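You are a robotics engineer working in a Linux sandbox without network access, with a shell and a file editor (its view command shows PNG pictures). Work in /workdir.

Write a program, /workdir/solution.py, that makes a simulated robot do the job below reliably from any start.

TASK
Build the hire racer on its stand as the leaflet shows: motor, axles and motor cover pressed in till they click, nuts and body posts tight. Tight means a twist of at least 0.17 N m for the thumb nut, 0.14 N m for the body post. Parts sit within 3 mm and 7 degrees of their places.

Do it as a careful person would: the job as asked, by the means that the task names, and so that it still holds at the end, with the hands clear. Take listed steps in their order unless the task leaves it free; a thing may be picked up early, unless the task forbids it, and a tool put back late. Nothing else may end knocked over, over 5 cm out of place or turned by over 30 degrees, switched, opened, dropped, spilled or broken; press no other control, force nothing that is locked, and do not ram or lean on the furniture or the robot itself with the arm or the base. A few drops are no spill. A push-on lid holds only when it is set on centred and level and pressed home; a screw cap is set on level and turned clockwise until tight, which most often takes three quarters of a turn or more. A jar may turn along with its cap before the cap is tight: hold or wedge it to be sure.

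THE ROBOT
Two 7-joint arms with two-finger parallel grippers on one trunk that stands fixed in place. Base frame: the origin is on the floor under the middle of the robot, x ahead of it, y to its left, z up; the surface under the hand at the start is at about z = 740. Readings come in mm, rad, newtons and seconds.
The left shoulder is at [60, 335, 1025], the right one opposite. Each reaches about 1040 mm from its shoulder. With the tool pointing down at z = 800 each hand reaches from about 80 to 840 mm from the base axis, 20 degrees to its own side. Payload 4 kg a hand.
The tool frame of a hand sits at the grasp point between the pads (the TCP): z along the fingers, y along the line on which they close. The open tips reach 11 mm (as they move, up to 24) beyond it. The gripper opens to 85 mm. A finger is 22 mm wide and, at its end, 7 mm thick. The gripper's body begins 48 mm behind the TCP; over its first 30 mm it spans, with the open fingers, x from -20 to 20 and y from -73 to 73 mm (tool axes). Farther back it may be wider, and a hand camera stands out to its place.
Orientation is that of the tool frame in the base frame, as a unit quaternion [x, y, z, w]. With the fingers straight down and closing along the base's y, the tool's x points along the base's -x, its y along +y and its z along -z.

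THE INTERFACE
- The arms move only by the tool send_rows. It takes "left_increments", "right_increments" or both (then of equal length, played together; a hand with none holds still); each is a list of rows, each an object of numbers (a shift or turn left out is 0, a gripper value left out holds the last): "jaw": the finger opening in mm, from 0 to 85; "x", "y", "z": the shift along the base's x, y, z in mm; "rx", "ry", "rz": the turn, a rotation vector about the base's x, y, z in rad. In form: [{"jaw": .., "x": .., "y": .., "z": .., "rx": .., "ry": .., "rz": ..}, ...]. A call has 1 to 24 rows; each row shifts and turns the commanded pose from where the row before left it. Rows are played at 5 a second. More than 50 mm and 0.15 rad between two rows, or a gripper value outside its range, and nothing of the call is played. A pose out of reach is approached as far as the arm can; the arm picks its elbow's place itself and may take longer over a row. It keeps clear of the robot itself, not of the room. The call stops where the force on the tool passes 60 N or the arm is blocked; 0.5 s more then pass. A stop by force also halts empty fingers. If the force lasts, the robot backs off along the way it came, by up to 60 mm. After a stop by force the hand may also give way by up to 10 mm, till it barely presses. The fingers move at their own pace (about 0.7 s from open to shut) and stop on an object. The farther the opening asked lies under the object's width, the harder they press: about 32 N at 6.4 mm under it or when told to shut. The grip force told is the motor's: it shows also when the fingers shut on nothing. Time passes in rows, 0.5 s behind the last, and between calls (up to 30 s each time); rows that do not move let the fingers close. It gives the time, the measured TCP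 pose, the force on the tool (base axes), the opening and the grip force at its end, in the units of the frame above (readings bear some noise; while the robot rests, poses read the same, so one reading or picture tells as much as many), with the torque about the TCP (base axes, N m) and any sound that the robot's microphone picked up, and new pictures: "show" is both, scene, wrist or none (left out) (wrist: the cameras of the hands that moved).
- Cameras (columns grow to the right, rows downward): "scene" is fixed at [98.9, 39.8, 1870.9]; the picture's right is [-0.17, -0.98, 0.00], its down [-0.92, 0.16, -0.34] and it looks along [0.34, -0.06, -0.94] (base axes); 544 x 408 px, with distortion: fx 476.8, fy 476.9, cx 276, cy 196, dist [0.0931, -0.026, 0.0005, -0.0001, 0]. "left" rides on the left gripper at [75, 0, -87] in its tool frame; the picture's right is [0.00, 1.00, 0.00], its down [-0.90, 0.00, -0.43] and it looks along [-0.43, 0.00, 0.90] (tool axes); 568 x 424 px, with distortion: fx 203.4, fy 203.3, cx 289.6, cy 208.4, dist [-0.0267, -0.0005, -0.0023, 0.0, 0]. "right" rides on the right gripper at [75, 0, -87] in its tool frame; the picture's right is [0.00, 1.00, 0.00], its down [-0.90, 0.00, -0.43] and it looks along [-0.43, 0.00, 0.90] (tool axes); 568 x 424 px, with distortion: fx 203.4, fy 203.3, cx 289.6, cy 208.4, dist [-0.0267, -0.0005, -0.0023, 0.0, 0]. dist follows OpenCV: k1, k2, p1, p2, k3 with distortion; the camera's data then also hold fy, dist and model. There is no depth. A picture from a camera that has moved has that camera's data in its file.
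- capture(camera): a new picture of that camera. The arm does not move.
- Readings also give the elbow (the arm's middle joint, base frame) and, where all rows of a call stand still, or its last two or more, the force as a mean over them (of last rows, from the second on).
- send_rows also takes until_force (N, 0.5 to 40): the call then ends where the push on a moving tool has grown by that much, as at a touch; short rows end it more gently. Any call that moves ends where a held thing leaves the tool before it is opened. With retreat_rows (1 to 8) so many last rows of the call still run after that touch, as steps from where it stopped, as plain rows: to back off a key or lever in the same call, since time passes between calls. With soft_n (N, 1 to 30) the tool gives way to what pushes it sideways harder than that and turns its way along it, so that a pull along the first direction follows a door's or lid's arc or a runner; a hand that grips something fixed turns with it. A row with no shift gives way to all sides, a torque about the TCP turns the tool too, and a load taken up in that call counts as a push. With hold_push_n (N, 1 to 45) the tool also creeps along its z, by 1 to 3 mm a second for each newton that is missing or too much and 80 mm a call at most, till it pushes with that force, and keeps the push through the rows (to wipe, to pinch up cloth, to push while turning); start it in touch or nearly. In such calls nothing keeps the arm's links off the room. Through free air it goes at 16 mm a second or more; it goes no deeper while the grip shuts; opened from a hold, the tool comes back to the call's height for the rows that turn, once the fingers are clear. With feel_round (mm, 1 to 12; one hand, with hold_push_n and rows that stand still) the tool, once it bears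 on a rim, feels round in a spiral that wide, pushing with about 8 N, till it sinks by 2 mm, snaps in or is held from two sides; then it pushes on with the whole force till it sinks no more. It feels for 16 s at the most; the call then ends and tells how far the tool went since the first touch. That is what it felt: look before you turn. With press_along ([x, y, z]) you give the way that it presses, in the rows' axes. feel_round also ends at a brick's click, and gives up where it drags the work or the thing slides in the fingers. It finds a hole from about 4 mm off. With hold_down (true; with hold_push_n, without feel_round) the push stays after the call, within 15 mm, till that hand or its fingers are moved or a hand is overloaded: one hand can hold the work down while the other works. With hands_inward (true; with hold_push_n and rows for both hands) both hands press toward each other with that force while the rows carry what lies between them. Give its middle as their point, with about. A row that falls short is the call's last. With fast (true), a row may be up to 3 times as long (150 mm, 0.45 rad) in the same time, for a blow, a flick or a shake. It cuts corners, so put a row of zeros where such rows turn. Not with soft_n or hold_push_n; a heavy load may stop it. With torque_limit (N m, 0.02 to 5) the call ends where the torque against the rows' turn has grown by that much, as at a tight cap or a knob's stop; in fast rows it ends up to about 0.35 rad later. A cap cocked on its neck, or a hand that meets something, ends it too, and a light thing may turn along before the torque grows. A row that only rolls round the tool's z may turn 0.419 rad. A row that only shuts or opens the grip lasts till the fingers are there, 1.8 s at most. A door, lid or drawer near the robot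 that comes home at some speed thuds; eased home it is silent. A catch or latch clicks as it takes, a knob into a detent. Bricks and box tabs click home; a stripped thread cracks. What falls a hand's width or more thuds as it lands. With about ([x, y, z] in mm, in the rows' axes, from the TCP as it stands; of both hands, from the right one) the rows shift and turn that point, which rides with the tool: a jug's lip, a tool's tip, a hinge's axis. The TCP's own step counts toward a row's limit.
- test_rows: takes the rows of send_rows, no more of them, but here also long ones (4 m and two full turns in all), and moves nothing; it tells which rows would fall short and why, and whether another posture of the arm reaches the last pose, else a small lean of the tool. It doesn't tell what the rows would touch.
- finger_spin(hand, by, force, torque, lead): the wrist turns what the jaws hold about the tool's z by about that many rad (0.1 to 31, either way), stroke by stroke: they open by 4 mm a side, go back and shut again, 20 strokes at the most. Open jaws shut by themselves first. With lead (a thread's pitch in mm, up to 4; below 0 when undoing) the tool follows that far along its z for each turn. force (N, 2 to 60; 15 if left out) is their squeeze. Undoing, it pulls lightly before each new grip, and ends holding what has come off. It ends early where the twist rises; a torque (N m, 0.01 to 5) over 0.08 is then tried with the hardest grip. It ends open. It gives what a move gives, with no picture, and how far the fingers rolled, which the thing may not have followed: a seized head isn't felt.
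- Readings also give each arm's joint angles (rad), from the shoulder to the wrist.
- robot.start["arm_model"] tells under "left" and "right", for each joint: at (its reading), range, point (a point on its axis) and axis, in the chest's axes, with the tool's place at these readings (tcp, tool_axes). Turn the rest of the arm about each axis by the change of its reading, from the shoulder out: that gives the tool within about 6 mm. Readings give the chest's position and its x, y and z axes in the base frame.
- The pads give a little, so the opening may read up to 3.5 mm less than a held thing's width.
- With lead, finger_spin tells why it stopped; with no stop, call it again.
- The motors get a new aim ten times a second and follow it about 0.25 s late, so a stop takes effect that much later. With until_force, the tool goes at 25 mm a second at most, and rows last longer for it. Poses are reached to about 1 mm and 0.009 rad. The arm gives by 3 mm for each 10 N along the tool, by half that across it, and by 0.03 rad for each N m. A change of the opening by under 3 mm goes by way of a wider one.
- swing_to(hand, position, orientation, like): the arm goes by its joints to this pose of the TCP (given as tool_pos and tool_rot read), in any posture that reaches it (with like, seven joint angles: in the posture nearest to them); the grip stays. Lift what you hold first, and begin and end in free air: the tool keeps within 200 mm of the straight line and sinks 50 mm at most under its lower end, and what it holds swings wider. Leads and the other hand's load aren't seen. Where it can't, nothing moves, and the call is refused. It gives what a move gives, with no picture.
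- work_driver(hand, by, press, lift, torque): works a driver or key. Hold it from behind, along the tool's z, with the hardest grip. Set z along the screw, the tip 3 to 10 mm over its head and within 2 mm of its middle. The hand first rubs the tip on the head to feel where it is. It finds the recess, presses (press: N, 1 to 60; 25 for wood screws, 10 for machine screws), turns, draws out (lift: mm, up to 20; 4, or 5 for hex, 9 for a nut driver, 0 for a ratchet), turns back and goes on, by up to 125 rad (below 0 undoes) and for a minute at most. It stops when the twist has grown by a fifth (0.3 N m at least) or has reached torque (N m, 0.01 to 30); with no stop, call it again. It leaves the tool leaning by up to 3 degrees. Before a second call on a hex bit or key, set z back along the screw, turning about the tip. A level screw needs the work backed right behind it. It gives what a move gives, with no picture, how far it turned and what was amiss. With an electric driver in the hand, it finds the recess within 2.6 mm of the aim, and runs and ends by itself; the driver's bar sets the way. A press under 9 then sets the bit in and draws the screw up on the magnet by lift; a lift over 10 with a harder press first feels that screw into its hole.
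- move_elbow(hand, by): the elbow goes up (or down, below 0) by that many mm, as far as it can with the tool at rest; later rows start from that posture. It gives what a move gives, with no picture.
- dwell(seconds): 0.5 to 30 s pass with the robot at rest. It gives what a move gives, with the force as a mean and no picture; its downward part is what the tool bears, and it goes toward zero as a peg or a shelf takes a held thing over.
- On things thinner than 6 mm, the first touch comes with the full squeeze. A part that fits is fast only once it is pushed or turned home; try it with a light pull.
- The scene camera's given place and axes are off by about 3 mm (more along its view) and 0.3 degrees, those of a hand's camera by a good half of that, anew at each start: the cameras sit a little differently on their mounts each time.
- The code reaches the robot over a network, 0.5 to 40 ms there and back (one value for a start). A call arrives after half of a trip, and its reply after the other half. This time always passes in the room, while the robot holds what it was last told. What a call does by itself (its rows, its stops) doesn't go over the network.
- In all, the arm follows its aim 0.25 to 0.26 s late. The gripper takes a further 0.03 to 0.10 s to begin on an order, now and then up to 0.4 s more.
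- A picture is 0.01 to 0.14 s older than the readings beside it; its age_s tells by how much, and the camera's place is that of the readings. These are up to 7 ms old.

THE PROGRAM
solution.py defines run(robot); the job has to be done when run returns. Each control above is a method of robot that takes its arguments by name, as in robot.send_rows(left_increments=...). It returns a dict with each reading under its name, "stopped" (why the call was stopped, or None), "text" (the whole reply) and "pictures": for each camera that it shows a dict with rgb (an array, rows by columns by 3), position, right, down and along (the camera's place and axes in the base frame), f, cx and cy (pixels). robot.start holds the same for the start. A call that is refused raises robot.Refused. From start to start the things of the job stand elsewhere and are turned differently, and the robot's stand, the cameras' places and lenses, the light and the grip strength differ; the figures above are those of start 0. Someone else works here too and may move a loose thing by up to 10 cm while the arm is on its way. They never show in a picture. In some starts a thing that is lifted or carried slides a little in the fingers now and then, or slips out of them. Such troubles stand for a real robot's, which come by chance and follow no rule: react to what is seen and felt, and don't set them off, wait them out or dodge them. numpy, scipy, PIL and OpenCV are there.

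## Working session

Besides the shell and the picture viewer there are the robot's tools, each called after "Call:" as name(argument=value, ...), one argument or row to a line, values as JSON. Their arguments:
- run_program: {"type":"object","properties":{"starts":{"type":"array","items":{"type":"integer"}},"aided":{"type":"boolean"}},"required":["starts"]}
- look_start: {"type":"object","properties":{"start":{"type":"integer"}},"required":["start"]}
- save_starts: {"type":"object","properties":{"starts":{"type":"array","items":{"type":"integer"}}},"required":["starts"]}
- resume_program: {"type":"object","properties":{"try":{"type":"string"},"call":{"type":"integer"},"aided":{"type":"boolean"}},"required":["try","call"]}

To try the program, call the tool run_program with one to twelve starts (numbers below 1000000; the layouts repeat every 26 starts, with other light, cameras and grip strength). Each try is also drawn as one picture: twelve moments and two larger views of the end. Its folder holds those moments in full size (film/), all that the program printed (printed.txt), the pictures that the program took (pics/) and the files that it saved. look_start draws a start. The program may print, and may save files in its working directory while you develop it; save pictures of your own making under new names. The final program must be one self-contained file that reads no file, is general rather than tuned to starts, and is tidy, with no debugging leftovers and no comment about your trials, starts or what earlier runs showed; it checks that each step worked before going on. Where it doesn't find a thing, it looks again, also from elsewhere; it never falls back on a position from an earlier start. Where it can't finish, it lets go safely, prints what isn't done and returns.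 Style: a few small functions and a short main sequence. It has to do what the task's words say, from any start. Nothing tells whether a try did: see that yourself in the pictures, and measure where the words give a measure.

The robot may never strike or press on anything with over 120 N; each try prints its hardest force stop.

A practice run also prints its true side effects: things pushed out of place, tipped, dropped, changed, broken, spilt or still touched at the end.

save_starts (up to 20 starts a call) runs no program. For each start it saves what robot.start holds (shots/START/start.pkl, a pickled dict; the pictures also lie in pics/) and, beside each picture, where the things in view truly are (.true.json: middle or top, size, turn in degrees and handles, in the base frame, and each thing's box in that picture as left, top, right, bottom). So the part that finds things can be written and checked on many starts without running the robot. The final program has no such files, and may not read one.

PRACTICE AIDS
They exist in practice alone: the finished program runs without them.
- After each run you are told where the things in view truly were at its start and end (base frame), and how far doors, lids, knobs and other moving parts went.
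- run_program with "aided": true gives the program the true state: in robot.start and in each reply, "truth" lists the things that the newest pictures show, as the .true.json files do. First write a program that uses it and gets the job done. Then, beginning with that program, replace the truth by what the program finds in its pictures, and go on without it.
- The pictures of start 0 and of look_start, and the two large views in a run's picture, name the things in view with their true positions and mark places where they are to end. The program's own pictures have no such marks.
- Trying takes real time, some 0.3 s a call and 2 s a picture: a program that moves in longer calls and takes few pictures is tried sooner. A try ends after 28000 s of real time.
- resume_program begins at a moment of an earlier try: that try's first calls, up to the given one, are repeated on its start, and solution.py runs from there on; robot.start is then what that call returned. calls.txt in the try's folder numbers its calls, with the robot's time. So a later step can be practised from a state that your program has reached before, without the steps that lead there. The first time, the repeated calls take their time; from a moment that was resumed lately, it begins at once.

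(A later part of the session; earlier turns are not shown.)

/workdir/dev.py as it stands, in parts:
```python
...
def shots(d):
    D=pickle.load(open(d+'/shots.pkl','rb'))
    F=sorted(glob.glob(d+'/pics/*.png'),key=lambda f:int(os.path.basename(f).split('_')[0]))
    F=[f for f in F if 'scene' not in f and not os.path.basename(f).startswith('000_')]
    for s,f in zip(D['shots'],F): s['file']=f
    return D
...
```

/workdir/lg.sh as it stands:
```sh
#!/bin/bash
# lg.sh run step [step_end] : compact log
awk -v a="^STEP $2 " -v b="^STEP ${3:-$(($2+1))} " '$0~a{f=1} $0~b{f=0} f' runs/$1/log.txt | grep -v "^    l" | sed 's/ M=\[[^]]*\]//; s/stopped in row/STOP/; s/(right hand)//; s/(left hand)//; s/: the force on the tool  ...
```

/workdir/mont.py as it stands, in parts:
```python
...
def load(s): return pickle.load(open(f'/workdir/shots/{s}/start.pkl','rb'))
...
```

```bash
cd /workdir; grep -n "pop" runs/023_start126/log.txt | cut -c1-330; grep -n "^STEP" runs/023_start126/log.txt | sed -n 1,6p;  ./lg.sh 023_start126 10 | sed -n 14,48p | cut -c1-150
```

```text
1012:    . 662 t=961 l 1r [0 0 0 0] [46.6]  -> [419.1 101.8 806.1 179.1 0.2] F=[-0.1 2.2 -1.0] M=[0.04 0.03 -0.07] w=46.6 g=0.1 q7=0.02 heard: pop
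87:STEP 0 press_in battery t=90 call 57 cpu 34
150:STEP 1 press_in motor t=167 call 102 cpu 36
189:STEP 2 press_in rear axle t=200 call 128 cpu 37
268:STEP 3 press_again motor t=254 call 173 cpu 38
269:STEP 4 press_in motor cover t=254 call 173 cpu 38
323:STEP 5 press_in receiver t=284 call 200 cpu 39
388 t=494 r 1r [-0.1 -0.4 -18.6 -0.0] -> [506.4 -243.5 844.0 -90.0 0.3] F=[0.8 0.4 -0.1] w=34.7 g=0.1 
389 t=498 r 16r [-0.4 0.3 -75.1 -0.0] {uf: 5} -> [506.5 -243.1 768.1 -90.0 0.2] F=[-0.2 -0.3 0.2] w=34.7 g=0.1 
390 t=499 r 1r [-1.2 0.5 0.5 -0.0] -> [505.9 -242.3 769.2 -90.0 0.2] F=[0.8 -0.6 -0.4] w=34.7 g=0.0 
391 t=500 r 1r [0 0 0 0] [0.0] -> [505.9 -242.2 769.4 -90.0 0.2] F=[-0.7 0.1 -0.4] w=23.2 g=40.3 
392 t=501 r 2r [0 0 0.0 0] -> [505.9 -242.2 769.4 -90.0 0.2] F=[0.4 0.9 0.4] w=23.2 g=40.9 
394 t=503 r 7r [0.3 0.3 30.5 0.0] {uf: 10} -> [506.0 -242.1 800.1 -90.0 0.2] F=[-0.4 -0.3 -0.3] w=23.2 g=40.1 
pick_up: width 23.2 marks 0
395 t=504 r 3r [0.1 0.1 104.8 0.0] -> [506.5 -241.2 904.3 -90.0 0.2] F=[0.2 0.2 0.2] w=23.2 g=40.6 
396 t=507 r 15r [-146.0 141.6 0.1 1.89] -> [360.2 -100.7 904.2 18.6 0.5] F=[-0.6 0.7 0.0] w=23.2 g=41.2 
397 t=508 r 1r [0.3 1.1 -40.8 -0.0] -> [360.8 -101.0 862.9 18.5 0.3] F=[0.4 0.3 0.3] w=23.2 g=40.1 
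398 t=509 r 2r [0 0 0.0 0] -> [361.2 -100.8 863.3 18.5 0.2] F=[0.5 0.2 -0.4] w=23.2 g=40.5 
fit: seen share 0.00 moved [0.0 0.0 0.0 -0.0 -0.0 -0.0]
fit: seen share 0.00 moved [0.0 0.0 0.0 -0.0 -0.0 -0.0]
fit: seen share 0.00 moved [0.0 0.0 0.0 -0.0 -0.0 -0.0]
fit: seen share 0.00 moved [0.0 0.0 0.0 -0.0 0.0 -0.0]
fit: seen share 0.00 moved [0.0 0.0 0.0 -0.0 0.0 -0.0]
fit: seen share 0.00 moved [0.0 0.0 0.0 0.0 0.0 -0.0]
fit: seen share 0.00 moved [0.0 0.0 0.0 -0.0 -0.0 -0.0]
fit: seen share 0.00 moved [0.0 0.0 0.0 -0.0 -0.0 -0.0]
fit: seen share 0.00 moved [0.0 0.0 0.0 -0.0 0.0 -0.0]
fit: seen share 0.00 moved [0.0 0.0 0.0 -0.0 0.0 -0.0]
fit: seen share 0.00 moved [0.0 0.0 0.0 0.0 0.0 -0.0]
fit: seen share 0.00 moved [0.0 0.0 0.0 -0.0 -0.0 -0.0]
fit: seen share 0.00 moved [0.0 0.0 0.0 -0.0 -0.0 -0.0]
fit: seen share 0.00 moved [0.0 0.0 0.0 -0.0 0.0 -0.0]
fit: seen share 0.00 moved [0.0 0.0 0.0 -0.0 0.0 -0.0]
fit: seen share 0.00 moved [0.0 0.0 0.0 0.0 0.0 -0.0]
TROUBLE t=509 call 399: the thumb nut has shifted in the fingers
RECOVER thumb nut
400 t=511 r 7r [0.5 -0.5 30.2 0.0] -> [361.5 -100.2 894.7 18.5 0.2] F=[0.0 0.2 0.2] w=23.2 g=41.0 
401 t=517 r 24r [40.2 -110.4 -15.4 -3.18] -> [402.0 -210.1 878.9 -163.7 0.2] F=[-0.5 -0.8 0.1] w=23.2 g=40.5 
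402 t=520 r 14r [23.5 -64.4 -9.0 -1.86] -> [426.2 -275.3 871.7 90.0 0.1] F=[0.0 -0.2 0.2] w=23.2 g=40.4 
403 t=521 r 2r [-1.2 -0.1 -72.3 -0.0] -> [422.5 -275.0 794.7 90.2 0.1] F=[0.6 0.3 0.2] w=23.2 g=41.0 
404 t=522 r 2r [0 0 0.0 0] -> [422.5 -275.0 795.2 90.2 0.1] F=[0.3 0.1 0.7] w=23.2 g=41.0 
fit: seen share 0.00 moved [0.0 0.0 0.0 0.0 -0.0 -0.0]
```

```bash
cd /workdir; ./lg.sh 023_start154 8 | grep -vE " 2r \[0 0 0.0 0\]|^fit" | sed -n 4,60p | cut -c1-160
```

```text
confirm: True servo [624.3 542.6 740.0 0.0 0.0 176.0] err=[0.3 0.6 0.0] yaw 0.0 truetilt 0
GRASP left tool [624.3 542.6 776.3 -94.0 0.0] wrist -1.1 w 20 open 36 end [569.3 122.1 773.0 0.0 0.0 90.2]
323 t=457 l 1r [22.4 10.9 -34.2 -0.03] [36.0] -> [625.5 543.8 813.1 -94.2 0.6] F=[-0.3 0.0 -0.3] w=36.3 g=0.1 
324 t=457 l 1r [-0.6 -0.6 -6.8 0.0] -> [624.6 543.8 805.4 -94.2 0.4] F=[-0.1 -0.2 0.2] w=36.3 g=0.1 
325 t=459 l 6r [-0.1 -0.4 -29.7 0.0] {uf: 5} -> [623.5 542.4 775.9 -94.1 0.2] F=[0.0 0.5 0.7] w=36.3 g=0.0 
326 t=460 l 1r [0 0 0 0] [0.0] -> [623.5 542.4 776.1 -94.1 0.2] F=[-0.5 0.5 0.5] w=20.3 g=35.7 
329 t=463 l 6r [-0.5 -0.2 29.9 -0.0] {uf: 10} -> [623.5 541.1 806.5 -94.1 0.2] F=[-0.3 0.4 0.0] w=20.3 g=35.7 
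pick_up: width 20.3 marks 104
330 t=464 l 2r [0.0 -0.9 69.9 0.0] -> [624.4 539.7 875.3 -94.1 0.2] F=[0.6 -1.1 -0.3] w=20.3 g=36.0 
331 t=467 l 12r [-55.4 -417.6 0.8 -1.49] -> [568.7 125.6 877.6 -178.7 0.3] F=[-0.4 0.3 -0.2] w=0.0 g=29.2 heard: thud | STOP 12 : the held thing left the tool; 
TROUBLE t=467 call 331: the servo slipped from the fingers
RECOVER servo
332 t=468 l 1r [0 0 0 0] [16.0] -> [568.7 125.7 877.6 -178.7 0.3] F=[0.9 0.1 0.1] w=16.2 g=0.0 
333 t=474 l 24r [-46.3 -342.8 43.3 -1.22] -> [524.0 -204.0 920.0 113.5 0.5] F=[0.2 -0.2 -0.6] w=16.2 g=0.0 left hand out of reach approached as far as the arm c
334 t=475 l 5r [-9.6 -71.4 9.0 -0.25] -> [522.6 -207.0 919.6 112.8 0.8] F=[0.6 0.2 -0.8] w=16.2 g=0.0 left hand out of reach approached as far as the arm can: r
335 t=476 l 1r [-7.0 8.3 0.0 -0.0] -> [515.3 -198.6 919.2 112.8 0.6] F=[-0.4 0.4 -0.9] w=16.2 g=0.0 
336 t=477 l 1r [7.2 -8.4 0.2 -0.0] [85.0] -> [522.8 -205.8 919.6 112.8 0.8] F=[-0.8 -0.1 -0.1] w=85.3 g=0.0 
337 t=478 l 1r [-6.4 8.5 0.0 0.0] -> [515.8 -197.6 919.5 112.8 0.7] F=[-0.2 -0.4 0.4] w=85.3 g=0.0 
338 t=483 l 21r [53.1 323.7 -9.6 2.78] -> [569.4 127.2 908.4 -87.7 0.5] F=[-0.1 -0.9 -0.2] w=85.3 g=0.0 
341 t=487 l 15r [-0.2 -1.4 1.6 -2.0] -> [568.9 124.8 911.7 157.5 0.3] F=[0.1 -0.2 0.8] w=85.3 g=0.1 
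344 t=492 l 15r [0.3 1.0 -1.7 -2.0] -> [568.9 127.1 909.0 43.1 0.3] F=[0.5 -0.1 0.0] w=85.3 g=0.1 
seek: servo [588.8 266.3 740.0 0.0 0.0 119.6] err=[-0.2 -0.7 0.0] yaw -0.4 truetilt 0
347 t=498 l 22r [-22.4 92.2 -67.7 2.91] [36.0] -> [547.6 218.8 840.4 -150.3 0.2] F=[-0.2 -0.8 -0.3] w=36.2 g=0.1 
350 t=500 l 2r [22.6 60.0 5.9 -0.0] -> [569.9 279.9 846.2 -150.5 0.3] F=[1.1 -0.9 -0.8] w=36.2 g=0.1 
confirm: True servo [589.2 266.7 740.0 0.0 0.0 119.6] err=[0.2 -0.3 0.0] yaw -0.4 truetilt 0
GRASP left tool [589.2 266.7 776.3 -150.4 0.0] wrist -0.6 w 20 open 36 end [569.3 122.1 773.0 0.0 0.0 90.2]
353 t=502 l 1r [19.3 -13.2 -33.1 0.0] [36.0] -> [588.0 266.5 813.5 -150.5 0.5] F=[0.2 0.3 -1.1] w=36.2 g=0.1 
354 t=503 l 1r [0.6 0.1 -7.0 0.0] -> [589.6 266.5 807.0 -150.5 0.4] F=[2.0 -0.2 0.0] w=36.2 g=0.1 
355 t=505 l 7r [-0.1 0.1 -30.2 0.0] {uf: 5} -> [589.4 267.2 776.9 -150.5 0.4] F=[-0.6 0.3 0.2] w=36.2 g=0.0 
356 t=506 l 1r [0 0 0 0] [0.0] -> [589.5 267.3 776.7 -150.5 0.3] F=[-0.4 -0.3 0.0] w=20.1 g=35.3 
359 t=509 l 7r [0.2 0.5 30.2 -0.0] {uf: 10} -> [588.8 266.5 807.1 -150.5 0.3] F=[0.1 0.3 -0.5] w=20.1 g=36.0 
pick_up: width 20.1 marks 103
360 t=510 l 2r [-0.5 -0.5 69.9 -0.0] -> [587.1 266.9 877.9 -150.5 0.2] F=[-0.5 0.3 -0.4] w=20.1 g=35.9 
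361 t=512 l 4r [-17.2 -144.8 -1.2 -0.51] -> [572.6 122.3 878.5 -179.7 0.3] F=[-0.2 -0.6 -0.3] w=20.1 g=35.3 
362 t=514 l 1r [-2.7 -0.2 -40.8 -0.0] -> [570.0 120.4 836.3 -179.5 0.3] F=[-1.1 0.0 -0.4] w=20.1 g=35.8 
follow_slide: moved [0.0 0.0 0.0 0.0 0.0 0.0] err=[0.4 -0.2 -0.5] yaw 0.4 truetilt 0
follow_car: [569.8 50.3 740.0 0.0 0.0 90.3]
365 t=515 l 2r [0.1 1.0 -12.3 -0.0] -> [569.8 122.6 822.7 -179.5 0.3] F=[0.2 1.1 0.0] w=20.1 g=35.4 
366 t=516 l 1r [0.1 -0.1 -3.3 -0.0] -> [571.0 122.2 819.5 -179.5 0.3] F=[0.3 0.7 -0.2] w=20.1 g=35.8 
367 t=518 l 10r [-0.3 0.0 -13.6 -0.0] {uf: 3} -> [570.0 121.8 809.5 -179.5 0.2] F=[0.5 -0.5 -0.6] w=20.1 g=35.8 STOP 9 
off_seat: [-0.4 0.1 -0.2]
off_seat: [-0.4 0.1 -0.2]
368 t=520 l 6r [0 0 0.0 0] {push: 6} -> [570.1 121.8 809.4 -179.7 0.2] F=[0.6 1.0 4.2] w=20.1 g=35.7 
369 t=522 l 1r [0 0 0 0] [36.1] -> [570.0 121.8 809.4 -179.7 0.3] F=[-0.1 -0.1 0.3] w=35.9 g=0.0 
370 t=523 l 4r [-0.2 -0.2 50.0 0.0] -> [570.1 121.3 856.8 -179.7 0.3] F=[-0.5 -0.2 -0.1] w=35.9 g=0.1 
371 t=524 l 2r [-60.1 -19.9 17.4 -0.0] -> [509.8 101.4 873.7 -179.7 0.4] F=[-0.5 -0.2 -0.1] w=35.9 g=0.1 
is_seated: True seat err=[0.5 0.3 0.0] yaw 0.3 truetilt 0
```

```bash
cd /workdir; cat src/25_kit.py; sed -n 1,200p src/30_search.py
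```

```text
# ---------------------------------------------------------------- the kit (car axes: x forward, y left, z up)

CARBON, WOOD, BLUE = (0.33, 0.33, 0.36), (0.95, 0.78, 0.55), (0.18, 0.42, 0.90)
GREY, STEEL, WHITE = (0.62, 0.62, 0.64), (0.68, 0.69, 0.71), (1.10, 1.10, 1.10)
DARK, TYRE, BLACK = (0.26, 0.27, 0.29), (0.22, 0.23, 0.25), (0.12, 0.12, 0.12)
SLATE, PALE, BRASS = (0.38, 0.39, 0.42), (0.80, 0.80, 0.80), (0.75, 0.58, 0.22)
RED, ORANGE, YELLOW = (0.95, 0.28, 0.22), (1.05, 0.51, 0.22), (0.95, 0.79, 0.30)
GREEN, TEAL, PURPLE = (0.42, 0.74, 0.30), (0.28, 0.62, 0.64), (0.48, 0.34, 0.66)
DECK, PLANK = 33.0, 8.0
SIDES = (1, -1)


def mirrored(half):
    return half + [(x, -y) for x, y in half[::-1]]


def rounded(dx, dy):
    return mirrored([(-dx / 2, dy / 2 - 2), (2 - dx / 2, dy / 2), (dx / 2 - 2, dy / 2), (dx / 2, dy / 2 - 2)])


def hole(x, y, diameter, z, colour):
    return rod(x, y, diameter, z, z + 0.02, colour)


def casing(dx, dy, height, colour):
    """A box that narrows to its foot."""
    foot, body = block(0, 0, dx - 3, dy - 3, 0, height, colour), block(0, 0, dx, dy, 5, height - 0.7, colour)
    return [Solid(foot.low, body.low, colour), body]


def chassis_solids():
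    plates = ([(-165, 31), (-90, 31)], [(-90, 31), (-74, 66), (-26, 66), (-16, 56)], [(-16, 56), (81, 56), (92, 35)],
              [(92, 35), (126, 35)], [(126, 35), (134, 49), (165, 41)])
    solids = [prism(mirrored(half), DECK - 3, DECK, CARBON) for half in plates]
    solids += [block(-110, 0, 20, 44, DECK, DECK + 0.6, GREY),
               rod(60, -43, 13, DECK, 50.5, GREY), hole(60, -43, 5.7, 50.5, BLACK)]
    for s in SIDES:
        walls = [(-163, -154.5, 71.5), (-154.5, -139.5, 46.3)]
        walls += [(-139.5, -92, 71.5)] if s > 0 else [(-139.5, -113.7, 71.5), (-113.7, -106.3, 47.7), (-106.3, -92, 71.5)]
        solids += [block((a + b) / 2, s * 29.1, b - a, 3.9, DECK, top, BLUE) for a, b, top in walls]
        solids += [block(-110 + t * 20.4, s * 19, 2.5, 10, DECK, 53.6, GREY) for t in SIDES]
        solids += [rod(-127, s * 29.2, 4, 71.5, 77.7, STEEL), rod(148, s * 30, 6, DECK, 62.5, STEEL),
                   rod(-50, s * 59.5, 8.4, DECK, 56, BLUE), rod(-50, s * 59.5, 5, 56, 74, STEEL),
                   rod(108, s * 24, 10.6, DECK, 45, BLUE), rod(108, s * 24, 5, 45, 59.8, STEEL)]
    for x, y, dx, dy, arm in ((-50, 0, 48, 97, 7), (16, 29, 37, 33, 7), (16, -31, 35, 25, 6.5),
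                              (62, 43, 22, 17, 4.5), (72, 0, 21, 41, 6.5)):
        for s, t in itertools.product(SIDES, SIDES):
            solids += [block(x + s * (dx + 3) / 2, y + t * (dy - arm) / 2, 3, arm, DECK, 40.3, GREY),
                       block(x + s * (dx - arm) / 2, y + t * (dy + 3) / 2, arm, 3, DECK, 40.3, GREY)]
    return solids


def wheels(diameter, inner, outer):
    return [solid for s in SIDES for solid in (roller(diameter, s * inner, s * outer, TYRE),
                                               roller(40, s * (inner - 0.02), s * (outer + 0.02), (0.45, 0.45, 0.44)))]


CHASSIS = Shape(chassis_solids(), 2.0)
STAND = Shape([block(0, 0, 356, 86, 0, PLANK, WOOD)] + [block(32, s * 60.5, 88, 8, 0, DECK + 0.5, WOOD) for s in SIDES]
              + [block(s * 169.5, 0, 8, 48, PLANK, DECK - 0.5, WOOD) for s in SIDES], 2.0)
LEAN = np.radians(28)
LEAFLET = Shape([Solid(*(np.array([(0, y, 0), (305 * np.sin(LEAN), y, 305 * np.cos(LEAN)), (170, y, 0)])
                         for y in (-212, 212)), WHITE)], 4.0)

# period: the turn after which a part is the same; pinches: (yaw of the closing line, width, point between the pads);
# catch: for a part that clicks, the height over its seat below which it lies in the mouth of its catch
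Part = namedtuple("Part", "name shape period pinches catch")
ALONG, ACROSS = np.pi / 2, 0.0


def part(name, period, solids, pinches=(), catch=None):
    return Part(name, Shape(solids), period, pinches, catch)


JIG = part("chassis on its stand", WHOLE, STAND.solids + CHASSIS.solids)
SOCKET = pose((-78, 0, PLANK))
RACK = part("rack", WHOLE, [block(0, 0, 178, 48, 0, PLANK, WOOD), rod(0, 0, 13, 0, 18, (0.7, 0.56, 0.38)).moved(SOCKET)])
BATTERY = part("battery", HALF, casing(47, 96, 25, (0.50, 0.52, 0.57)), [(ALONG, 47, (0, y, 15)) for y in (0, 15, -15)])
MOTOR = part("motor", WHOLE,
             [roller(35.5, s * 16.3, s * 26, (0.18, 0.19, 0.24)) for s in SIDES]
             + [roller(35.4, -16.3, 16.3, STEEL), roller(4, -37.5, -26, GREY), roller(19, -44.5, -37.5, BRASS)],
             [(ALONG, 35.5, (0, y, -3)) for y in (0, -12, 10)], catch=24)
REAR_AXLE = part("rear axle", WHOLE,
                 wheels(55, 55.2, 98.5) + [roller(12, -13.8, 13.8, BLUE), roller(5.6, -55, 55, TYRE), roller(52.6, -44, -38, PALE)]
                 + [roller(12.5, s * 26.4, s * 31.8, STEEL) for s in SIDES] + [roller(16.5, s * 31.8, s * 34.6, BLUE) for s in SIDES],
                 [(ALONG, 12, (0, 0, -2))], catch=18.5)
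COVER = part("motor cover", HALF,
             [prism(rounded(62, 71), 0, 3, BLUE), block(0, 0, 26, 14, 3, 16, BLUE)] + [hole(0, s * 29.3, 4.6, 3, GREY) for s in SIDES],
             [(ACROSS, 16, (0, 0, 9.5)), (ALONG, 26, (0, 0, 9.5))], catch=4.5)
RECEIVER = part("receiver", HALF, casing(34, 24, 16, TEAL), [(ALONG, 34, (0, 0, 13.5)), (ACROSS, 24, (0, 0, 10))])
CONTROLLER = part("speed controller", HALF, casing(36, 32, 20, (0.92, 0.36, 0.35)), [(ALONG, 36, (0, 0, 14)), (ACROSS, 32, (0, 0, 14))])
TRANSPONDER = part("transponder", HALF, casing(21, 16, 15, YELLOW), [(ACROSS, 16, (0, 0, 13.5)), (ALONG, 21, (0, 0, 9))])
SERVO = part("servo", WHOLE, casing(20, 40, 26, PURPLE) + [rod(0, -9, 18.6, 28, 32, WHITE)],
             [(ALONG, 20, (0, 0, 17)), (ACROSS, 40, (0, 0, 17))])
BRACE = part("battery brace", HALF,
             [prism(rounded(18, 136), 0, 4, SLATE), block(0, 0, 12, 46, 4, 14, SLATE)] + [hole(0, s * 59.6, 6, 4, GREY) for s in SIDES],
             [(ALONG, 12, (0, y, 10)) for y in (0, 10, -10, 20, -20)] + [(ACROSS, 46, (0, 0, 10))])
NUT = part("thumb nut", ROUND, [rod(0, 0, 23.6, 3, 14, RED), rod(0, 0, 14, 0, 3, RED), hole(0, 0, 5.2, 14, (0.35, 0.05, 0.05))],
           [(0, 24, (0, 0, 9.5))])
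FRONT_AXLE = part("front axle", HALF,
                  wheels(51, 70, 96.3) + [block(0, 0, 16, 132, -5.8, 5.8, (0.70, 0.72, 0.79))]
                  + [hole(0, s * 24, 5.6, 5.8, DARK) for s in SIDES],
                  [(ALONG, 16, (0, y, 0)) for y in (0, 15, -15)], catch=10)
BUMPER = part("bumper", WHOLE,
              [prism(mirrored([(-18, 64), (6, 64), (17.3, 50), (23.5, 24)]), 0, 20, ORANGE)]
              + [hole(0, s * 30, 7, 20, (0.45, 0.14, 0.02)) for s in SIDES],
              [(ALONG, 41.5, (2.75, y, 15.5)) for y in (0, 15, -15)])
POST = part("body post", ROUND, [rod(0, 0, 19.4, 0, 18, DARK), rod(0, 0, 7, 18, 62, DARK), rod(0, 0, 18.8, 48, 50, DARK)],
            [(0, 19.4, (0, 0, z)) for z in (9.5, 14)])
AERIAL = part("aerial", ROUND, [rod(0, 0, 4.6, 0, 98, GREEN), rod(0, 0, 6, 98, 110, BLACK)], [(0, 4.6, (0, 0, 60))])
AERIAL_SLIDE = 28.0  # how far it can slide in the fingers till its cap stops it

# the biggest things first, as they are sought in this order
KIT = (REAR_AXLE, FRONT_AXLE, BATTERY, BUMPER, COVER, MOTOR, BRACE, CONTROLLER, SERVO, RECEIVER, TRANSPONDER,
       NUT, NUT, POST, POST, AERIAL)


def pad(width):
    """The place between the pads, 5 mm behind their tips, in the tool frame; the tips advance as the fingers close."""
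    return pose((0, 0, np.sqrt(57.5 ** 2 - (width / 2 - 5.5) ** 2) - 38))


@functools.lru_cache(maxsize=None)
def gripper(width):
    """The hand with its camera and wrist, in the tool frame."""
    tip, y = pad(width)[2, 3] + 5, width / 2
    solids = [block(0, 0, 74, 84, -135, -62, BLACK), block(0, 0, 40, 60, -62, -48, BLACK),
              block(72, 0, 72, 56, -130, -74, BLACK), rod(0, 0, 96, -360, -135, BLACK)]
    for s in SIDES:
        finger = block(0, s * (y + 3.5), 22, 7, tip - 38, tip, BLACK)
        back = block(0, s * (y + 8), 15, 2, tip - 20, tip - 8, BLACK)
        heel = block(0, s * (y + 15), 27, 28, tip - 56, tip - 42, BLACK)
        knuckle = block(0, s * (32 + y / 5), 40, 62, -95, -78, BLACK)
        solids += [finger, Solid(heel.high, back.high, BLACK), heel, Solid(knuckle.high, heel.low, BLACK)]
    return Shape(solids, 4.0)


# ---------------------------------------------------------------- finding things

CELL = 3.0
BARE = (0.9, 0.9, 0.9)


def flattened(part, at):
    """The nearest pose in which the part lies flat on the table, or the aerial stands in its rack."""
    axis = at[:3, np.abs(at[2, :3]).argmax()]
    turn = np.cross(axis * np.sign(axis[2]), UP)
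    at = pose(at[:3, 3], pose(turn=turn / np.sinc(np.arccos(min(1, abs(axis[2]))) / np.pi))[:3, :3] @ at[:3, :3])
    ground = TABLE + (PLANK if part is AERIAL and at[2, 2] > 0.9 else 0)
    return shifted(at, UP * (ground - lowest([(part.shape, at)])))


def ways_to_lie(part):
    """The right way up, on its sides, and upside down, as far as these differ."""
    turns = [0 * EY, EY / 2, EX / 2, -EX / 2, -EY / 2, EY]
    if part in (MOTOR, REAR_AXLE):
        turns = [0 * EY, EX / 2, -EX / 2]
    elif part.period == ROUND:
        turns = [EY / 2] if part is AERIAL else [0 * EY, EY / 2, EY]
    return [flattened(part, pose(turn=turn * np.pi)) for turn in turns]


def refine(views, part, at, others):
    """Fit a part where it lies flat or, if that puts it against something, propped up on that."""
    def fitted(start, rise, tilt):
        turn = 0.0 if part.period == ROUND and abs(start[2, 2]) > 0.7 else 0.1
        return fit(views, part.shape, start, (5, 5, rise, tilt, tilt, turn), others, pivot=pose(part.shape.middle, start[:3, :3].T))

    flat, share = fitted(flattened(part, at), 0, 0.03 * (part is AERIAL))
    if part not in KIT or part is AERIAL or clearance([(part.shape, flat)], others, 2) >= 2:
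        return flat, share
    starts = [at] + [shifted(flat, UP * height) for height in (PLANK / 2, PLANK, DECK)]
    propped, better = max((fitted(start, 4, 0.2) for start in starts), key=lambda found: found[1])
    rise, tilt = gap(flattened(part, propped), propped)
    return (propped, better) if better > share + 0.05 and (rise[2] > 3 or np.linalg.norm(tilt) > 0.15) else (flat, share)


def stencils(shape, rest):
    """The shape from above: for each colour and height, a plus where that colour is and a minus round it."""
    half = int((np.linalg.norm(apply(rest, shape.corners)[:, :2], axis=1).max() + 12) / CELL)
    colours = np.zeros((2 * half + 1, 2 * half + 1, 3))
    slices = {}
    for solid in sorted((s.moved(rest) for s in shape.solids), key=lambda s: s.corners[:, 2].max()):
        mask = np.zeros((8 * half + 4, 8 * half + 4), np.uint8)
        outline = cv2.convexHull(np.int32(np.round((solid.corners[:, 1::-1] / CELL + half) * 4 + 1.5)))
        mask = cv2.resize(cv2.fillConvexPoly(mask, outline, 255), colours.shape[:2], interpolation=cv2.INTER_AREA) > 140
        colours[mask] = solid.colour
        bottom, top = solid.corners[:, 2].min(), solid.corners[:, 2].max()
        for z in np.arange(top - min(6, (top - bottom) / 4), bottom, -25):
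            key = tuple(solid.colour), 4 * round(z / 4)
            slices[key] = slices.get(key, False) | mask
    found = {}
    for (colour, z), mask in slices.items():
        same = (colours == colour).all(2)
        inside = np.uint8(mask & same)
        away = cv2.distanceTransform(1 - inside, cv2.DIST_L2, 3)
        ring = (away > 1.5) & (away < 3.5) & ~same
        if inside.sum() > 0.02 * colours.any(2).sum() and ring.any():
            weight = np.sqrt(inside.sum()) * (1 - likeness(tone(BARE), colour))
            rim = inside * (cv2.distanceTransform(inside, cv2.DIST_L2, 3) < 3.5)
            found[colour, z] = weight, np.float32(rim / rim.sum() - ring / ring.sum())
    total = sum(weight for weight, _ in found.values())
    return {key: stencil * weight / total for key, (weight, stencil) in found.items()}


class Chart:
    """Pictures laid over a patch of the table. What is known already is blanked out of them."""

    def __init__(self, views, low, high):
        self.views, self.known = views, []
        self.grid = np.stack(np.meshgrid(*(np.arange(a, b, CELL) for a, b in zip(low, high)), indexing="ij"), -1)
        self.blank = [view.covered(view.cover) for view in views]

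    def explain(self, scene):
        self.known += scene
        self.blank = [blank | view.covered(scene) for view, blank in zip(self.views, self.blank)]

    def cells(self, z):
        return np.c_[self.grid.reshape(-1, 2), np.full(self.grid[..., 0].size, z)]

    def sight(self, points):
        """For each picture, the tones at these points and how well it sees them."""
        for view, blank in zip(self.views, self.blank):
            pixels = view.project(points)
            shown = view.holds(pixels)
            columns, rows = np.int32(pixels * shown[:, None] + 0.5).T
            steep = unit(view.at[:3, 3] - points)[:, 2]
            yield view.tones[rows, columns], shown * ~blank[rows, columns] * steep ** 2

    def layer(self, colour, z, unlike=False):
        """How much each cell looks like (or unlike) the colour at that height."""
        total, weights = 0.0, 0.1
        for tones, weight in self.sight(self.cells(z)):
            total, weights = total + weight * abs(unlike - likeness(tones, colour)), weights + weight
        return np.float32(total / weights).reshape(self.grid.shape[:2])

    def guesses(self, shape, rest, yaws, count):
        """The likeliest poses of the shape, each with its score."""
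        layers = [(self.layer(*key), stencil) for key, stencil in stencils(shape, rest).items()]
        middle = (np.array(layers[0][1].shape) - 1) / 2
        peaks = []
        for yaw in yaws:
            turn = cv2.getRotationMatrix2D(tuple(middle), np.degrees(yaw), 1)
            score = sum(cv2.filter2D(layer, -1, cv2.warpAffine(stencil, turn, stencil.shape), borderType=cv2.BORDER_CONSTANT)
                        for layer, stencil in layers)
            top = (score == cv2.dilate(score, np.ones((7, 7)))) & (score > max(0.05, 0.4 * score.max()))
            peaks += [(value, *spot, yaw) for value, spot in zip(score[top], self.grid[top])]
        kept = []
        for value, x, y, yaw in sorted(peaks, reverse=True):
            if len(kept) < count and all(np.hypot(x - a, y - b) > 15 or abs(wrap(yaw - c)) > 0.6 for _, a, b, c in kept):
                kept.append((value, x, y, yaw))
        return [(value, level(x, y, 0, yaw) @ rest) for value, x, y, yaw in kept]

    def table_round(self, point):
        """The table top as a shape: on each side of the point, the nearest long line along which the shade changes."""
        def edge(offsets, steps):
            outside = offsets > 150
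            return offsets[outside & (steps >= min(0.05, steps[outside].max()))].min()

        size = self.grid.shape[:2]
        total, weights = 0.0, 0.02
        for tones, weight in self.sight(self.cells(TABLE)):
            weight = cv2.erode(weight.reshape(size), np.ones((5, 5)))
            total, weights = total + weight * np.array(np.gradient(cv2.blur(tones[:, 0].reshape(size), (3, 3)))), weights + weight
        x, y = self.grid[:, 0, 0] - point[0], self.grid[0, :, 1] - point[1]
        along_x, along_y = np.abs(total / weights)
        along_x, along_y = np.median(along_x[:, abs(y) < 550], 1), np.percentile(along_y[abs(x) < 220], 20, 0)
        near, far, right, left = -edge(-x, along_x), edge(x, along_x), -edge(-y, along_y), edge(y, along_y)
        return Shape([prism(point[:2] + [(near, right), (far, right), (far, left), (near, left)], TABLE - 1, TABLE, BARE)], 100)

    def blank_outside(self, table):
        self.blank = [blank | ~view.covered([(table, np.eye(4))]) for view, blank in zip(self.views, self.blank)]

    def strangers(self):
        """Whatever else stands on the table, as blocks to keep off."""
        strange = cv2.morphologyEx(np.uint8(self.layer(BARE, TABLE, unlike=True) > 0.85), cv2.MORPH_OPEN, np.ones((9, 9)))
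        count, patches = cv2.connectedComponents(strange)
        outlines = (cv2.boxPoints(cv2.minAreaRect(np.float32(self.grid[patches == k]))) for k in range(1, count))
        return [(Shape([prism(outline, TABLE, TABLE + 80, GREY)], 4.0), np.eye(4)) for outline in outlines]

    def candidates(self, part, rests, hints):
        """Lists of (score, pose) to try, one list after the other."""
        yield [(1.0, at) for at in hints]
        for rest in rests:
            yaws = np.arange(0, part.period if abs(rest[2, 2]) > 0.9 else WHOLE, min(ROUND, 6 / part.shape.radius + 0.04))
            yield self.guesses(part.shape, rest, yaws, 8)

    def locate(self, part, rests, hints=()):
        """The part's pose, or None. It takes better proof that a part has fallen over than that it stands."""
        best, found, found_share = 0.0, None, 0.0
        for candidates in self.candidates(part, rests, hints):
            for score, at in candidates:
                if found_share < 0.5 or score > 0.6 * best / found_share ** 2:
                    at, share = refine(self.best_views(part.shape, at), part, at, self.known)
                    share -= 0.15 * (at[2, 2] < 0.7)
                    if share > 0.3 and share ** 2 * score > best:
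                        best, found, found_share = share ** 2 * score, at, share
            if found_share > 0.5:
                break
        return found

    def best_views(self, shape, at, count=4):
        points = apply(at, shape.points[::len(shape.points) // 60])
        worth = [weight.mean() / np.linalg.norm(view.at[:3, 3] - at[:3, 3])
                 for view, (_, weight) in zip(self.views, self.sight(points))]
        return [self.views[index] for index in np.argsort(worth)[::-1][:count] if worth[index] > 0]


def sheet_print(chart, foot, across):
    """The print on a sheet that leans back from this foot: how well the pictures agree on it, and its shade."""
    y, up = np.meshgrid(across, np.arange(15.0, 220, 6))
    total = squares = count = 0
    for tones, weight in chart.sight(apply(foot, np.c_[up.ravel() * np.sin(LEAN), y.ravel(), up.ravel() * np.cos(LEAN)])):
        seen = np.float32(weight > 0).reshape(y.shape)
        shade = tones[:, 0].reshape(y.shape) * seen
        shade = seen * (shade - cv2.blur(shade, (7, 7)) / (cv2.blur(seen, (7, 7)) + 1e-3))
        shade /= np.sqrt(cv2.blur(shade ** 2, (7, 7)) + 0.01)
        total, squares, count = total + shade, squares + shade ** 2, count + seen
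    return ((total ** 2 - squares) / np.maximum(count * (count - 1), 2)).mean(0), (total / np.maximum(count, 1)).mean(0)


def find_leaflet(chart):
    """The leaflet's pose: its plane by agreement of the pictures, its middle by the lines between its panels."""
    def trial(x, yaw):
        across = np.arange(-560.0, 561, 6)
        agreement = np.convolve(np.minimum(sheet_print(chart, level(x, 0, TABLE, yaw), across)[0], 0.35), np.ones(67), "same")
        return agreement.max(), x, yaw, across[agreement.argmax()]

    _, x, yaw, _ = max(trial(x, yaw) for x in range(500, 940, 8) for yaw in np.radians(np.arange(-12, 13, 3)))
    _, x, yaw, y = max(trial(x + dx, yaw + turn) for dx in range(-6, 7, 3) for turn in np.radians(np.arange(-2, 3)))
    foot, across = level(x, 0, TABLE, yaw) @ pose((0, y, 0)), np.arange(-250.0, 251, 2)
    shade = sheet_print(chart, foot, across)[1]
    y = min(range(-35, 36), key=lambda y: np.interp(y + np.linspace(-202, 202, 6), across, shade).sum())
    return foot @ pose((0, y, 0))
```

```bash
cd /workdir; ./lg.sh 023_start126 16 18 | grep -vE " 2r \[0 0 0.0 0\]|^fit" | cut -c1-170 | sed -n 1,90p; grep -h "heard" runs/02[13]*/log.txt | grep -o "heard: [a-z ,]*" | sort | uniq -c
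```

```text
STEP 16 press_in front axle t=889 call 607 cpu 47
608 t=893 r 17r [-136.0 -98.8 -33.8 -2.2] [32.0] -> [275.8 -162.7 861.2 -109.2 0.4] F=[-0.2 0.0 0.0] w=32.3 g=0.1 
609 t=894 r 1r [0.4 -0.5 -11.1 0.0] -> [277.3 -164.1 850.7 -109.2 0.3] F=[0.9 -0.5 0.6] w=32.3 g=0.0 
612 t=896 r 2r [-22.0 60.8 4.7 0.0] -> [253.4 -103.1 856.5 -109.0 0.2] F=[0.6 0.7 0.2] w=32.3 g=0.0 
confirm: True front axle [276.7 -100.0 765.6 0.0 0.0 160.8] err=[-0.3 -0.0 -0.4] yaw -0.2 truetilt 8
GRASP right tool [276.7 -100.0 785.1 -109.2 0.0] wrist 0.4 w 16 open 32 end [420.3 58.2 792.0 0.0 0.0 89.5]
615 t=898 r 2r [23.3 3.1 -41.4 -0.0] [32.0] -> [277.5 -100.9 813.9 -109.0 0.2] F=[0.2 0.3 -0.2] w=32.3 g=0.0 
616 t=900 r 6r [-0.4 0.4 -29.4 -0.0] {uf: 5} -> [275.2 -98.4 784.3 -109.4 0.1] F=[-0.6 0.1 -0.5] w=32.3 g=0.1 
617 t=900 r 1r [0.5 -0.5 0.3 0.0] -> [275.9 -99.6 784.7 -109.4 0.2] F=[0.1 -0.4 0.1] w=32.3 g=0.0 
618 t=902 r 1r [0 0 0 0] [0.0] -> [275.9 -99.6 785.2 -109.4 0.2] F=[-0.1 -0.3 2.3] w=16.2 g=41.1 
621 t=904 r 7r [-0.5 0.3 30.2 -0.0] {uf: 10} -> [275.7 -99.4 814.2 -109.4 0.2] F=[0.4 0.4 -1.1] w=16.2 g=40.8 
pick_up: width 16.2 marks 252
622 t=906 r 2r [-0.1 0.1 70.5 0.0] -> [273.6 -98.1 886.7 -109.4 0.1] F=[-0.4 -0.6 -1.9] w=16.2 g=40.7 
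623 t=908 r 10r [146.8 156.3 -1.5 -1.24] -> [421.3 56.2 884.6 179.5 0.3] F=[0.9 0.8 -1.3] w=16.2 g=40.7 
624 t=909 r 1r [-0.9 2.0 -39.0 -0.0] -> [421.6 57.7 845.8 179.4 0.4] F=[1.1 0.1 -1.2] w=16.2 g=40.6 
follow_slide: moved [0.0 0.0 0.0 0.0 0.0 0.0] err=[0.3 -0.1 -0.1] yaw 0.4 truetilt 4
follow_car: [420.0 -49.7 740.0 0.0 0.0 89.5]
627 t=911 r 2r [0.2 0.4 -13.1 0.0] -> [421.1 58.7 832.0 179.4 0.4] F=[-0.5 -0.1 -0.4] w=16.2 g=41.3 
628 t=912 r 1r [0.0 -0.1 -3.8 0.0] -> [422.0 59.5 827.4 179.4 0.2] F=[1.3 -0.8 -0.7] w=16.2 g=40.9 
629 t=913 r 14r [-0.3 -0.4 -19.6 0.0] {uf: 3} -> [421.7 59.4 824.7 179.4 0.2] F=[0.9 -0.7 0.8] w=16.2 g=40.8 STOP 4 
off_seat: [ 1. -0.5 13.1]
630 t=915 r 6r [0 0 0.0 0] {push: 5} -> [421.9 59.6 824.8 179.4 0.3] F=[-2.5 -3.7 4.5] w=16.2 g=40.5 
off_seat: [ 1.2 -0.7 13.2]
631 t=920 r 3r [0 0 0.0 0] {push: 8 feel_round: 3} -> [421.0 57.5 811.4 179.4 2.0] F=[-0.6 0.7 0.4] w=15.8 g=40.7 the right tool went since the first touch: [-0.8 -2.1 -1
off_seat: [-0.2 0.1 -0.1]
632 t=922 r 6r [0 0 0.0 0] {push: 20} -> [421.0 57.6 811.3 179.4 2.0] F=[-4.1 -5.3 18.3] w=15.8 g=40.9 
633 t=923 r 1r [0 0 0 0] [20.200000000000003] -> [421.0 57.6 811.4 179.4 2.0] F=[0.9 1.5 -0.2] w=19.9 g=0.0 
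634 t=925 r 4r [-0.2 -1.7 50.1 0.0] -> [421.3 55.0 849.9 179.4 2.0] F=[0.8 -0.6 0.0] w=19.9 g=0.0 
STEP 17 press_in bumper t=925 call 634 cpu 48
635 t=928 r 13r [-51.3 -535.0 150.1 -0.43] -> [370.9 -481.2 998.8 154.9 0.5] F=[-0.1 -0.1 0.4] w=19.9 g=0.0 
636 t=931 l 9r [220.9 -261.7 -161.9 1.12] [57.5] -> [589.3 219.2 837.5 -91.0 0.3] F=[0.3 0.1 0.3] w=57.7 g=0.1 
639 t=934 l 2r [-37.3 50.9 6.5 0.0] -> [554.8 268.1 846.1 -91.0 0.1] F=[0.5 -0.5 0.1] w=57.7 g=0.0 
640 t=934 l 1r [-3.5 1.1 -3.2 0.0] -> [550.3 269.7 842.3 -90.9 0.4] F=[-0.3 0.1 -0.1] w=57.7 g=0.0 
confirm: True bumper [574.5 279.5 740.0 0.0 0.0 179.3] err=[-0.3 0.5 0.0] yaw 0.3 truetilt 0
GRASP left tool [571.7 279.5 772.9 -90.7 0.0] wrist -1.7 w 41.5 open 57.5 end [421.4 98.3 773.0 0.0 0.0 89.5]
643 t=937 l 2r [21.0 10.1 -39.7 0.0] [57.5] -> [570.7 280.3 800.8 -90.3 0.1] F=[-1.1 -1.0 -0.2] w=57.7 g=0.0 
644 t=937 l 1r [1.0 -0.8 2.1 -0.01] -> [570.7 280.0 802.9 -90.9 0.1] F=[0.5 0.4 -1.0] w=57.7 g=0.1 
645 t=939 l 6r [0.5 -0.2 -30.0 0.0] {uf: 5} -> [570.7 279.3 773.2 -90.8 0.2] F=[0.7 -0.3 0.7] w=57.7 g=0.0 
646 t=941 l 1r [0 0 0 0] [0.0] -> [570.6 278.9 773.4 -91.0 0.4] F=[0.7 -0.1 -1.1] w=42.2 g=41.0 
649 t=944 l 7r [-0.8 -0.5 30.4 -0.0] {uf: 10} -> [571.4 279.4 804.0 -91.0 0.3] F=[-0.2 0.9 -0.8] w=42.2 g=40.7 
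pick_up: width 42.2 marks 194
650 t=944 l 2r [0.5 0.3 69.9 -0.0] -> [569.3 277.1 875.0 -91.0 0.4] F=[0.5 -0.6 -0.5] w=42.2 g=40.3 
651 t=948 l 12r [-148.4 -176.0 -1.6 -1.56] -> [424.3 104.9 872.0 179.5 0.6] F=[-0.8 0.4 0.5] w=42.2 g=40.6 
652 t=948 l 1r [-3.4 -3.8 -15.6 -0.0] -> [421.3 99.6 856.6 179.5 0.3] F=[0.8 0.1 0.2] w=42.2 g=40.7 
follow_slide: moved [0.0 0.0 0.0 0.0 0.0 0.0] err=[0.9 0.6 -0.3] yaw 0.5 truetilt 0
follow_car: [420.0 -49.4 740.0 0.0 0.0 89.4]
655 t=950 l 2r [-0.0 1.0 -13.1 -0.0] -> [420.4 100.6 843.6 179.5 0.3] F=[-0.2 0.4 -0.7] w=42.2 g=40.7 
656 t=951 l 1r [0.2 0.2 -4.1 -0.0] -> [420.6 100.3 839.3 179.5 0.3] F=[0.1 0.6 0.8] w=42.2 g=40.9 
657 t=952 l 24r [0.2 0.3 -36.0 -0.0] {uf: 3} -> [419.9 100.6 836.3 179.5 0.4] F=[1.0 0.3 0.2] w=42.2 g=41.2 STOP 5 
off_seat: [-0.9 1.1 29.9]
658 t=954 l 6r [0 0 0.0 0] {push: 5} -> [419.4 100.9 832.9 179.4 0.5] F=[2.9 -0.6 -0.3] w=42.2 g=40.4 
off_seat: [-0.5 1.6 26.5]
659 t=956 l 6r [0 0 0.0 0] {push: 5} -> [419.4 101.1 821.2 179.1 0.3] F=[0.4 0.6 -0.9] w=42.2 g=40.5 
off_seat: [-0.4 1.7 14.8]
660 t=958 l 6r [0 0 0.0 0] {push: 5} -> [419.4 101.1 809.8 179.1 0.4] F=[0.5 -0.9 0.5] w=42.2 g=41.1 
off_seat: [-0.3 1.7 3.4]
off_seat: [-0.3 1.7 3.4]
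661 t=959 l 6r [0 0 0.0 0] {push: 6} -> [419.3 100.9 806.2 179.2 0.4] F=[-0.4 1.2 4.6] w=42.2 g=40.5 
662 t=961 l 1r [0 0 0 0] [46.6] -> [419.1 101.8 806.1 179.1 0.2] F=[-0.1 2.2 -1.0] w=46.6 g=0.1 heard: pop
663 t=962 l 4r [-0.4 0.9 49.9 -0.0] -> [417.7 101.2 853.4 179.1 0.3] F=[-1.0 0.4 -0.8] w=46.8 g=0.1 
664 t=963 l 2r [-59.1 -19.3 17.5 0.0] -> [360.0 81.7 872.5 179.3 0.5] F=[0.0 -0.4 0.4] w=46.8 g=0.1 
is_seated: True seat err=[2.6 1.3 0.0] yaw 0.4 truetilt 0
      1 heard: pop
      6 heard: snap
     25 heard: snap 
      1 heard: thud 
```

```bash
cd /workdir; for r in 021_start117 021_start118 021_start121 023_start146 023_start145 023_start154 023_start126; do echo -n "$r: "; awk '/^STEP/{s=$2} /heard/{match($0,/heard: [a-z ]+/); printf "%s@%s:%s ", s, $2, substr($0,RSTART+7,RLENGTH-7)}' runs/$r/log.txt; echo; done; grep -l "pop" runs/*/log.txt; grep -h "pop" runs/01*/log.txt runs/020*/log.txt | cut -c1-260; grep -E " 631 t=" runs/023_start126/log.txt | cut -c150-600
```

```text
021_start117: 1@110:snap  2@163:snap 4@186:snap  15@532:snap 
021_start118: 1@104:snap  2@209:snap  4@237:snap  15@597:snap  
021_start121: 1@170:snap  2@218:snap  4@245:snap  15@599:snap 
023_start146: 1@134:snap  2@173:snap  4@197:snap  16@560:snap  
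023_start145: 1@109:snap  2@144:snap  4@172:snap  16@606:snap  
023_start154: 1@127:snap  2@177:snap  4@202:snap 8@331:thud  16@608:snap  
023_start126: 1@125:snap  2@170:snap  4@198:snap 16@631:snap  17@662:pop 
runs/018_start76/log.txt
runs/020_start64/log.txt
runs/023_start126/log.txt
    . 309 t=427 r 10r [0.0 0.0 45.4 0.0]   -> [568.7 -97.0 832.5 179.2 15.4] F=[6.6 -0.3 -2.9] M=[-0.01 -0.2 0.02] w=12.6 g=26.8 q7=-0.13 heard: pop | stops so far: 1 the hardest at 60 N
    . 308 t=511 r 3r [1.1 1.1 -104.0 -0.0]   -> [602.1 -279.2 822.5 -135.0 21.7] F=[-8.8 -3.0 42.8] M=[0.09 -0.41 -0.04] w=19.4 g=31.4 q7=0.67 heard: pop
7 q7=-1.40 the right tool went since the first touch: [-0.8 -2.1 -13.6] | heard: snap | stopped in row 3 (right hand): it sank and bears again or is held from two sides; the commanded pose is now the measured one
```

```bash
cd /workdir; python3 - <<'E'
import pickle
D=pickle.load(open('runs/023_start126/shots.pkl','rb')); last={}
for s in D['shots']:
    T=s['truth']; T=T.get('things',[]) if isinstance(T,dict) else T
    if s['call']>600:
        for t in T:
            if t['name'] in('front axle','electric motor','rear axle','motor cover','foam bumper'):
                row=(t['centre'],t['yaw'],t['tilt'],t['foot_top_z'])
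                if last.get(t['name'])!=row: print(s['call'],t['name'],row); last[t['name']]=row
print([t for t in D['shots'][-1]['truth'] if t['name']=='front axle'] if not isinstance(D['shots'][-1]['truth'],dict) else D['shots'][-1]['truth'].keys())
E
cat show.py; ls runs/023_start126/pics | tail -30 | head -12
```

```text
607 foam bumper ([572.0, 279.0, 750.0], -91.0, 0, [740.0, 760.0])
607 electric motor ([428.0, -160.0, 792.0], -90.0, 11, [771.0, 813.0])
607 rear axle ([418.0, -197.0, 794.0], -90.0, 7, [762.0, 826.0])
607 front axle ([277.0, -100.0, 766.0], -19.0, 8, [737.0, 795.0])
607 motor cover ([418.0, -177.0, 820.0], -90.0, 0, [812.0, 828.0])
620 front axle ([276.0, -100.0, 766.0], -19.0, 5, [738.0, 794.0])
626 front axle ([421.0, 58.0, 826.0], -91.0, 4, [798.0, 855.0])
638 front axle ([421.0, 58.0, 792.0], -91.0, 0, [766.0, 818.0])
648 foam bumper ([570.0, 279.0, 750.0], -91.0, 0, [740.0, 760.0])
654 foam bumper ([421.0, 99.0, 834.0], 179.0, 0, [823.0, 844.0])
666 foam bumper ([419.0, 100.0, 783.0], 179.0, 0, [773.0, 793.0])
666 electric motor ([428.0, -161.0, 792.0], -90.0, 11, [771.0, 813.0])
666 rear axle ([419.0, -198.0, 794.0], -90.0, 7, [762.0, 826.0])
666 front axle ([420.0, 57.0, 792.0], -90.0, 0, [766.0, 818.0])
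666 motor cover ([419.0, -178.0, 820.0], -90.0, 0, [812.0, 828.0])
688 foam bumper ([419.0, 101.0, 783.0], 179.0, 0, [773.0, 793.0])
688 front axle ([420.0, 58.0, 792.0], -90.0, 0, [766.0, 818.0])
719 electric motor ([429.0, -160.0, 792.0], -90.0, 11, [771.0, 813.0])
719 rear axle ([420.0, -197.0, 794.0], -90.0, 7, [762.0, 826.0])
719 motor cover ([420.0, -177.0, 820.0], -90.0, 0, [812.0, 828.0])
750 foam bumper ([418.0, 100.0, 783.0], 179.0, 0, [773.0, 793.0])
750 electric motor ([429.0, -160.0, 792.0], -89.0, 11, [771.0, 813.0])
750 rear axle ([420.0, -198.0, 794.0], -90.0, 7, [762.0, 826.0])
750 front axle ([420.0, 57.0, 792.0], -90.0, 0, [766.0, 818.0])
750 motor cover ([420.0, -178.0, 820.0], -90.0, 0, [812.0, 828.0])
799 foam bumper ([418.0, 101.0, 783.0], 179.0, 0, [773.0, 793.0])
799 electric motor ([430.0, -160.0, 792.0], -89.0, 11, [771.0, 813.0])
799 rear axle ([421.0, -197.0, 794.0], -90.0, 7, [762.0, 826.0])
799 front axle ([420.0, 58.0, 792.0], -90.0, 0, [766.0, 818.0])
799 motor cover ([421.0, -177.0, 820.0], -90.0, 0, [812.0, 828.0])
829 foam bumper ([419.0, 101.0, 783.0], 179.0, 0, [773.0, 793.0])
829 motor cover ([421.0, -177.0, 820.0], -89.0, 0, [812.0, 828.0])
[{'name': 'front axle', 'centre': [420.0, 58.0, 792.0], 'size': [52.0, 196.0, 52.0], 'yaw': -90.0, 'tilt': 0, 'foot_top_z': [766.0, 818.0]}]
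# show.py run call... : pictures with held part / chassis overlay
from dev import *
D=shots('runs/'+sys.argv[1]); ims=[]; over=os.environ.get('O','1')=='1'; box=eval(os.environ.get('B','(84,20,484,330)')); z=float(os.environ.get('Z',1.6))
for c in map(int,sys.argv[2:]):
    s=min(D['shots'],key=lambda s:abs(s['call']-c)); v=mk(s)
    scene=([(SHAPES[s['held'][0]],v.tool@s['held'][1])] if s['held'] else [])+[(CHASSIS,s['car'])]
    im=overlay(v,scene,z,box) if over else bright(cv2.resize(v.rgb[box[1]:box[3],box[0]:box[2]].clip(0,255).astype(np.uint8),None,fx=z,fy=z,interpolation=cv2.INTER_CUBIC))
    im=np.ascontiguousarray(im); cv2.putText(im,str(s['call']),(5,20),0,.7,(255,255,0),2); ims.append(im)
n=int(os.environ.get('C',3)); ims+=[ims[0]*0]*(-len(ims)%n) if len(ims)>n else []
cv2.imwrite('v/a.png',np.vstack([np.hstack(ims[i:i+n]) for i in range(0,len(ims),n)])[...,::-1])
740_right.json
740_right.png
748_right.json
748_right.png
773_right.json
773_right.png
804_right.json
804_right.png
810_right.json
810_right.png
815_right.json
815_right.png
```

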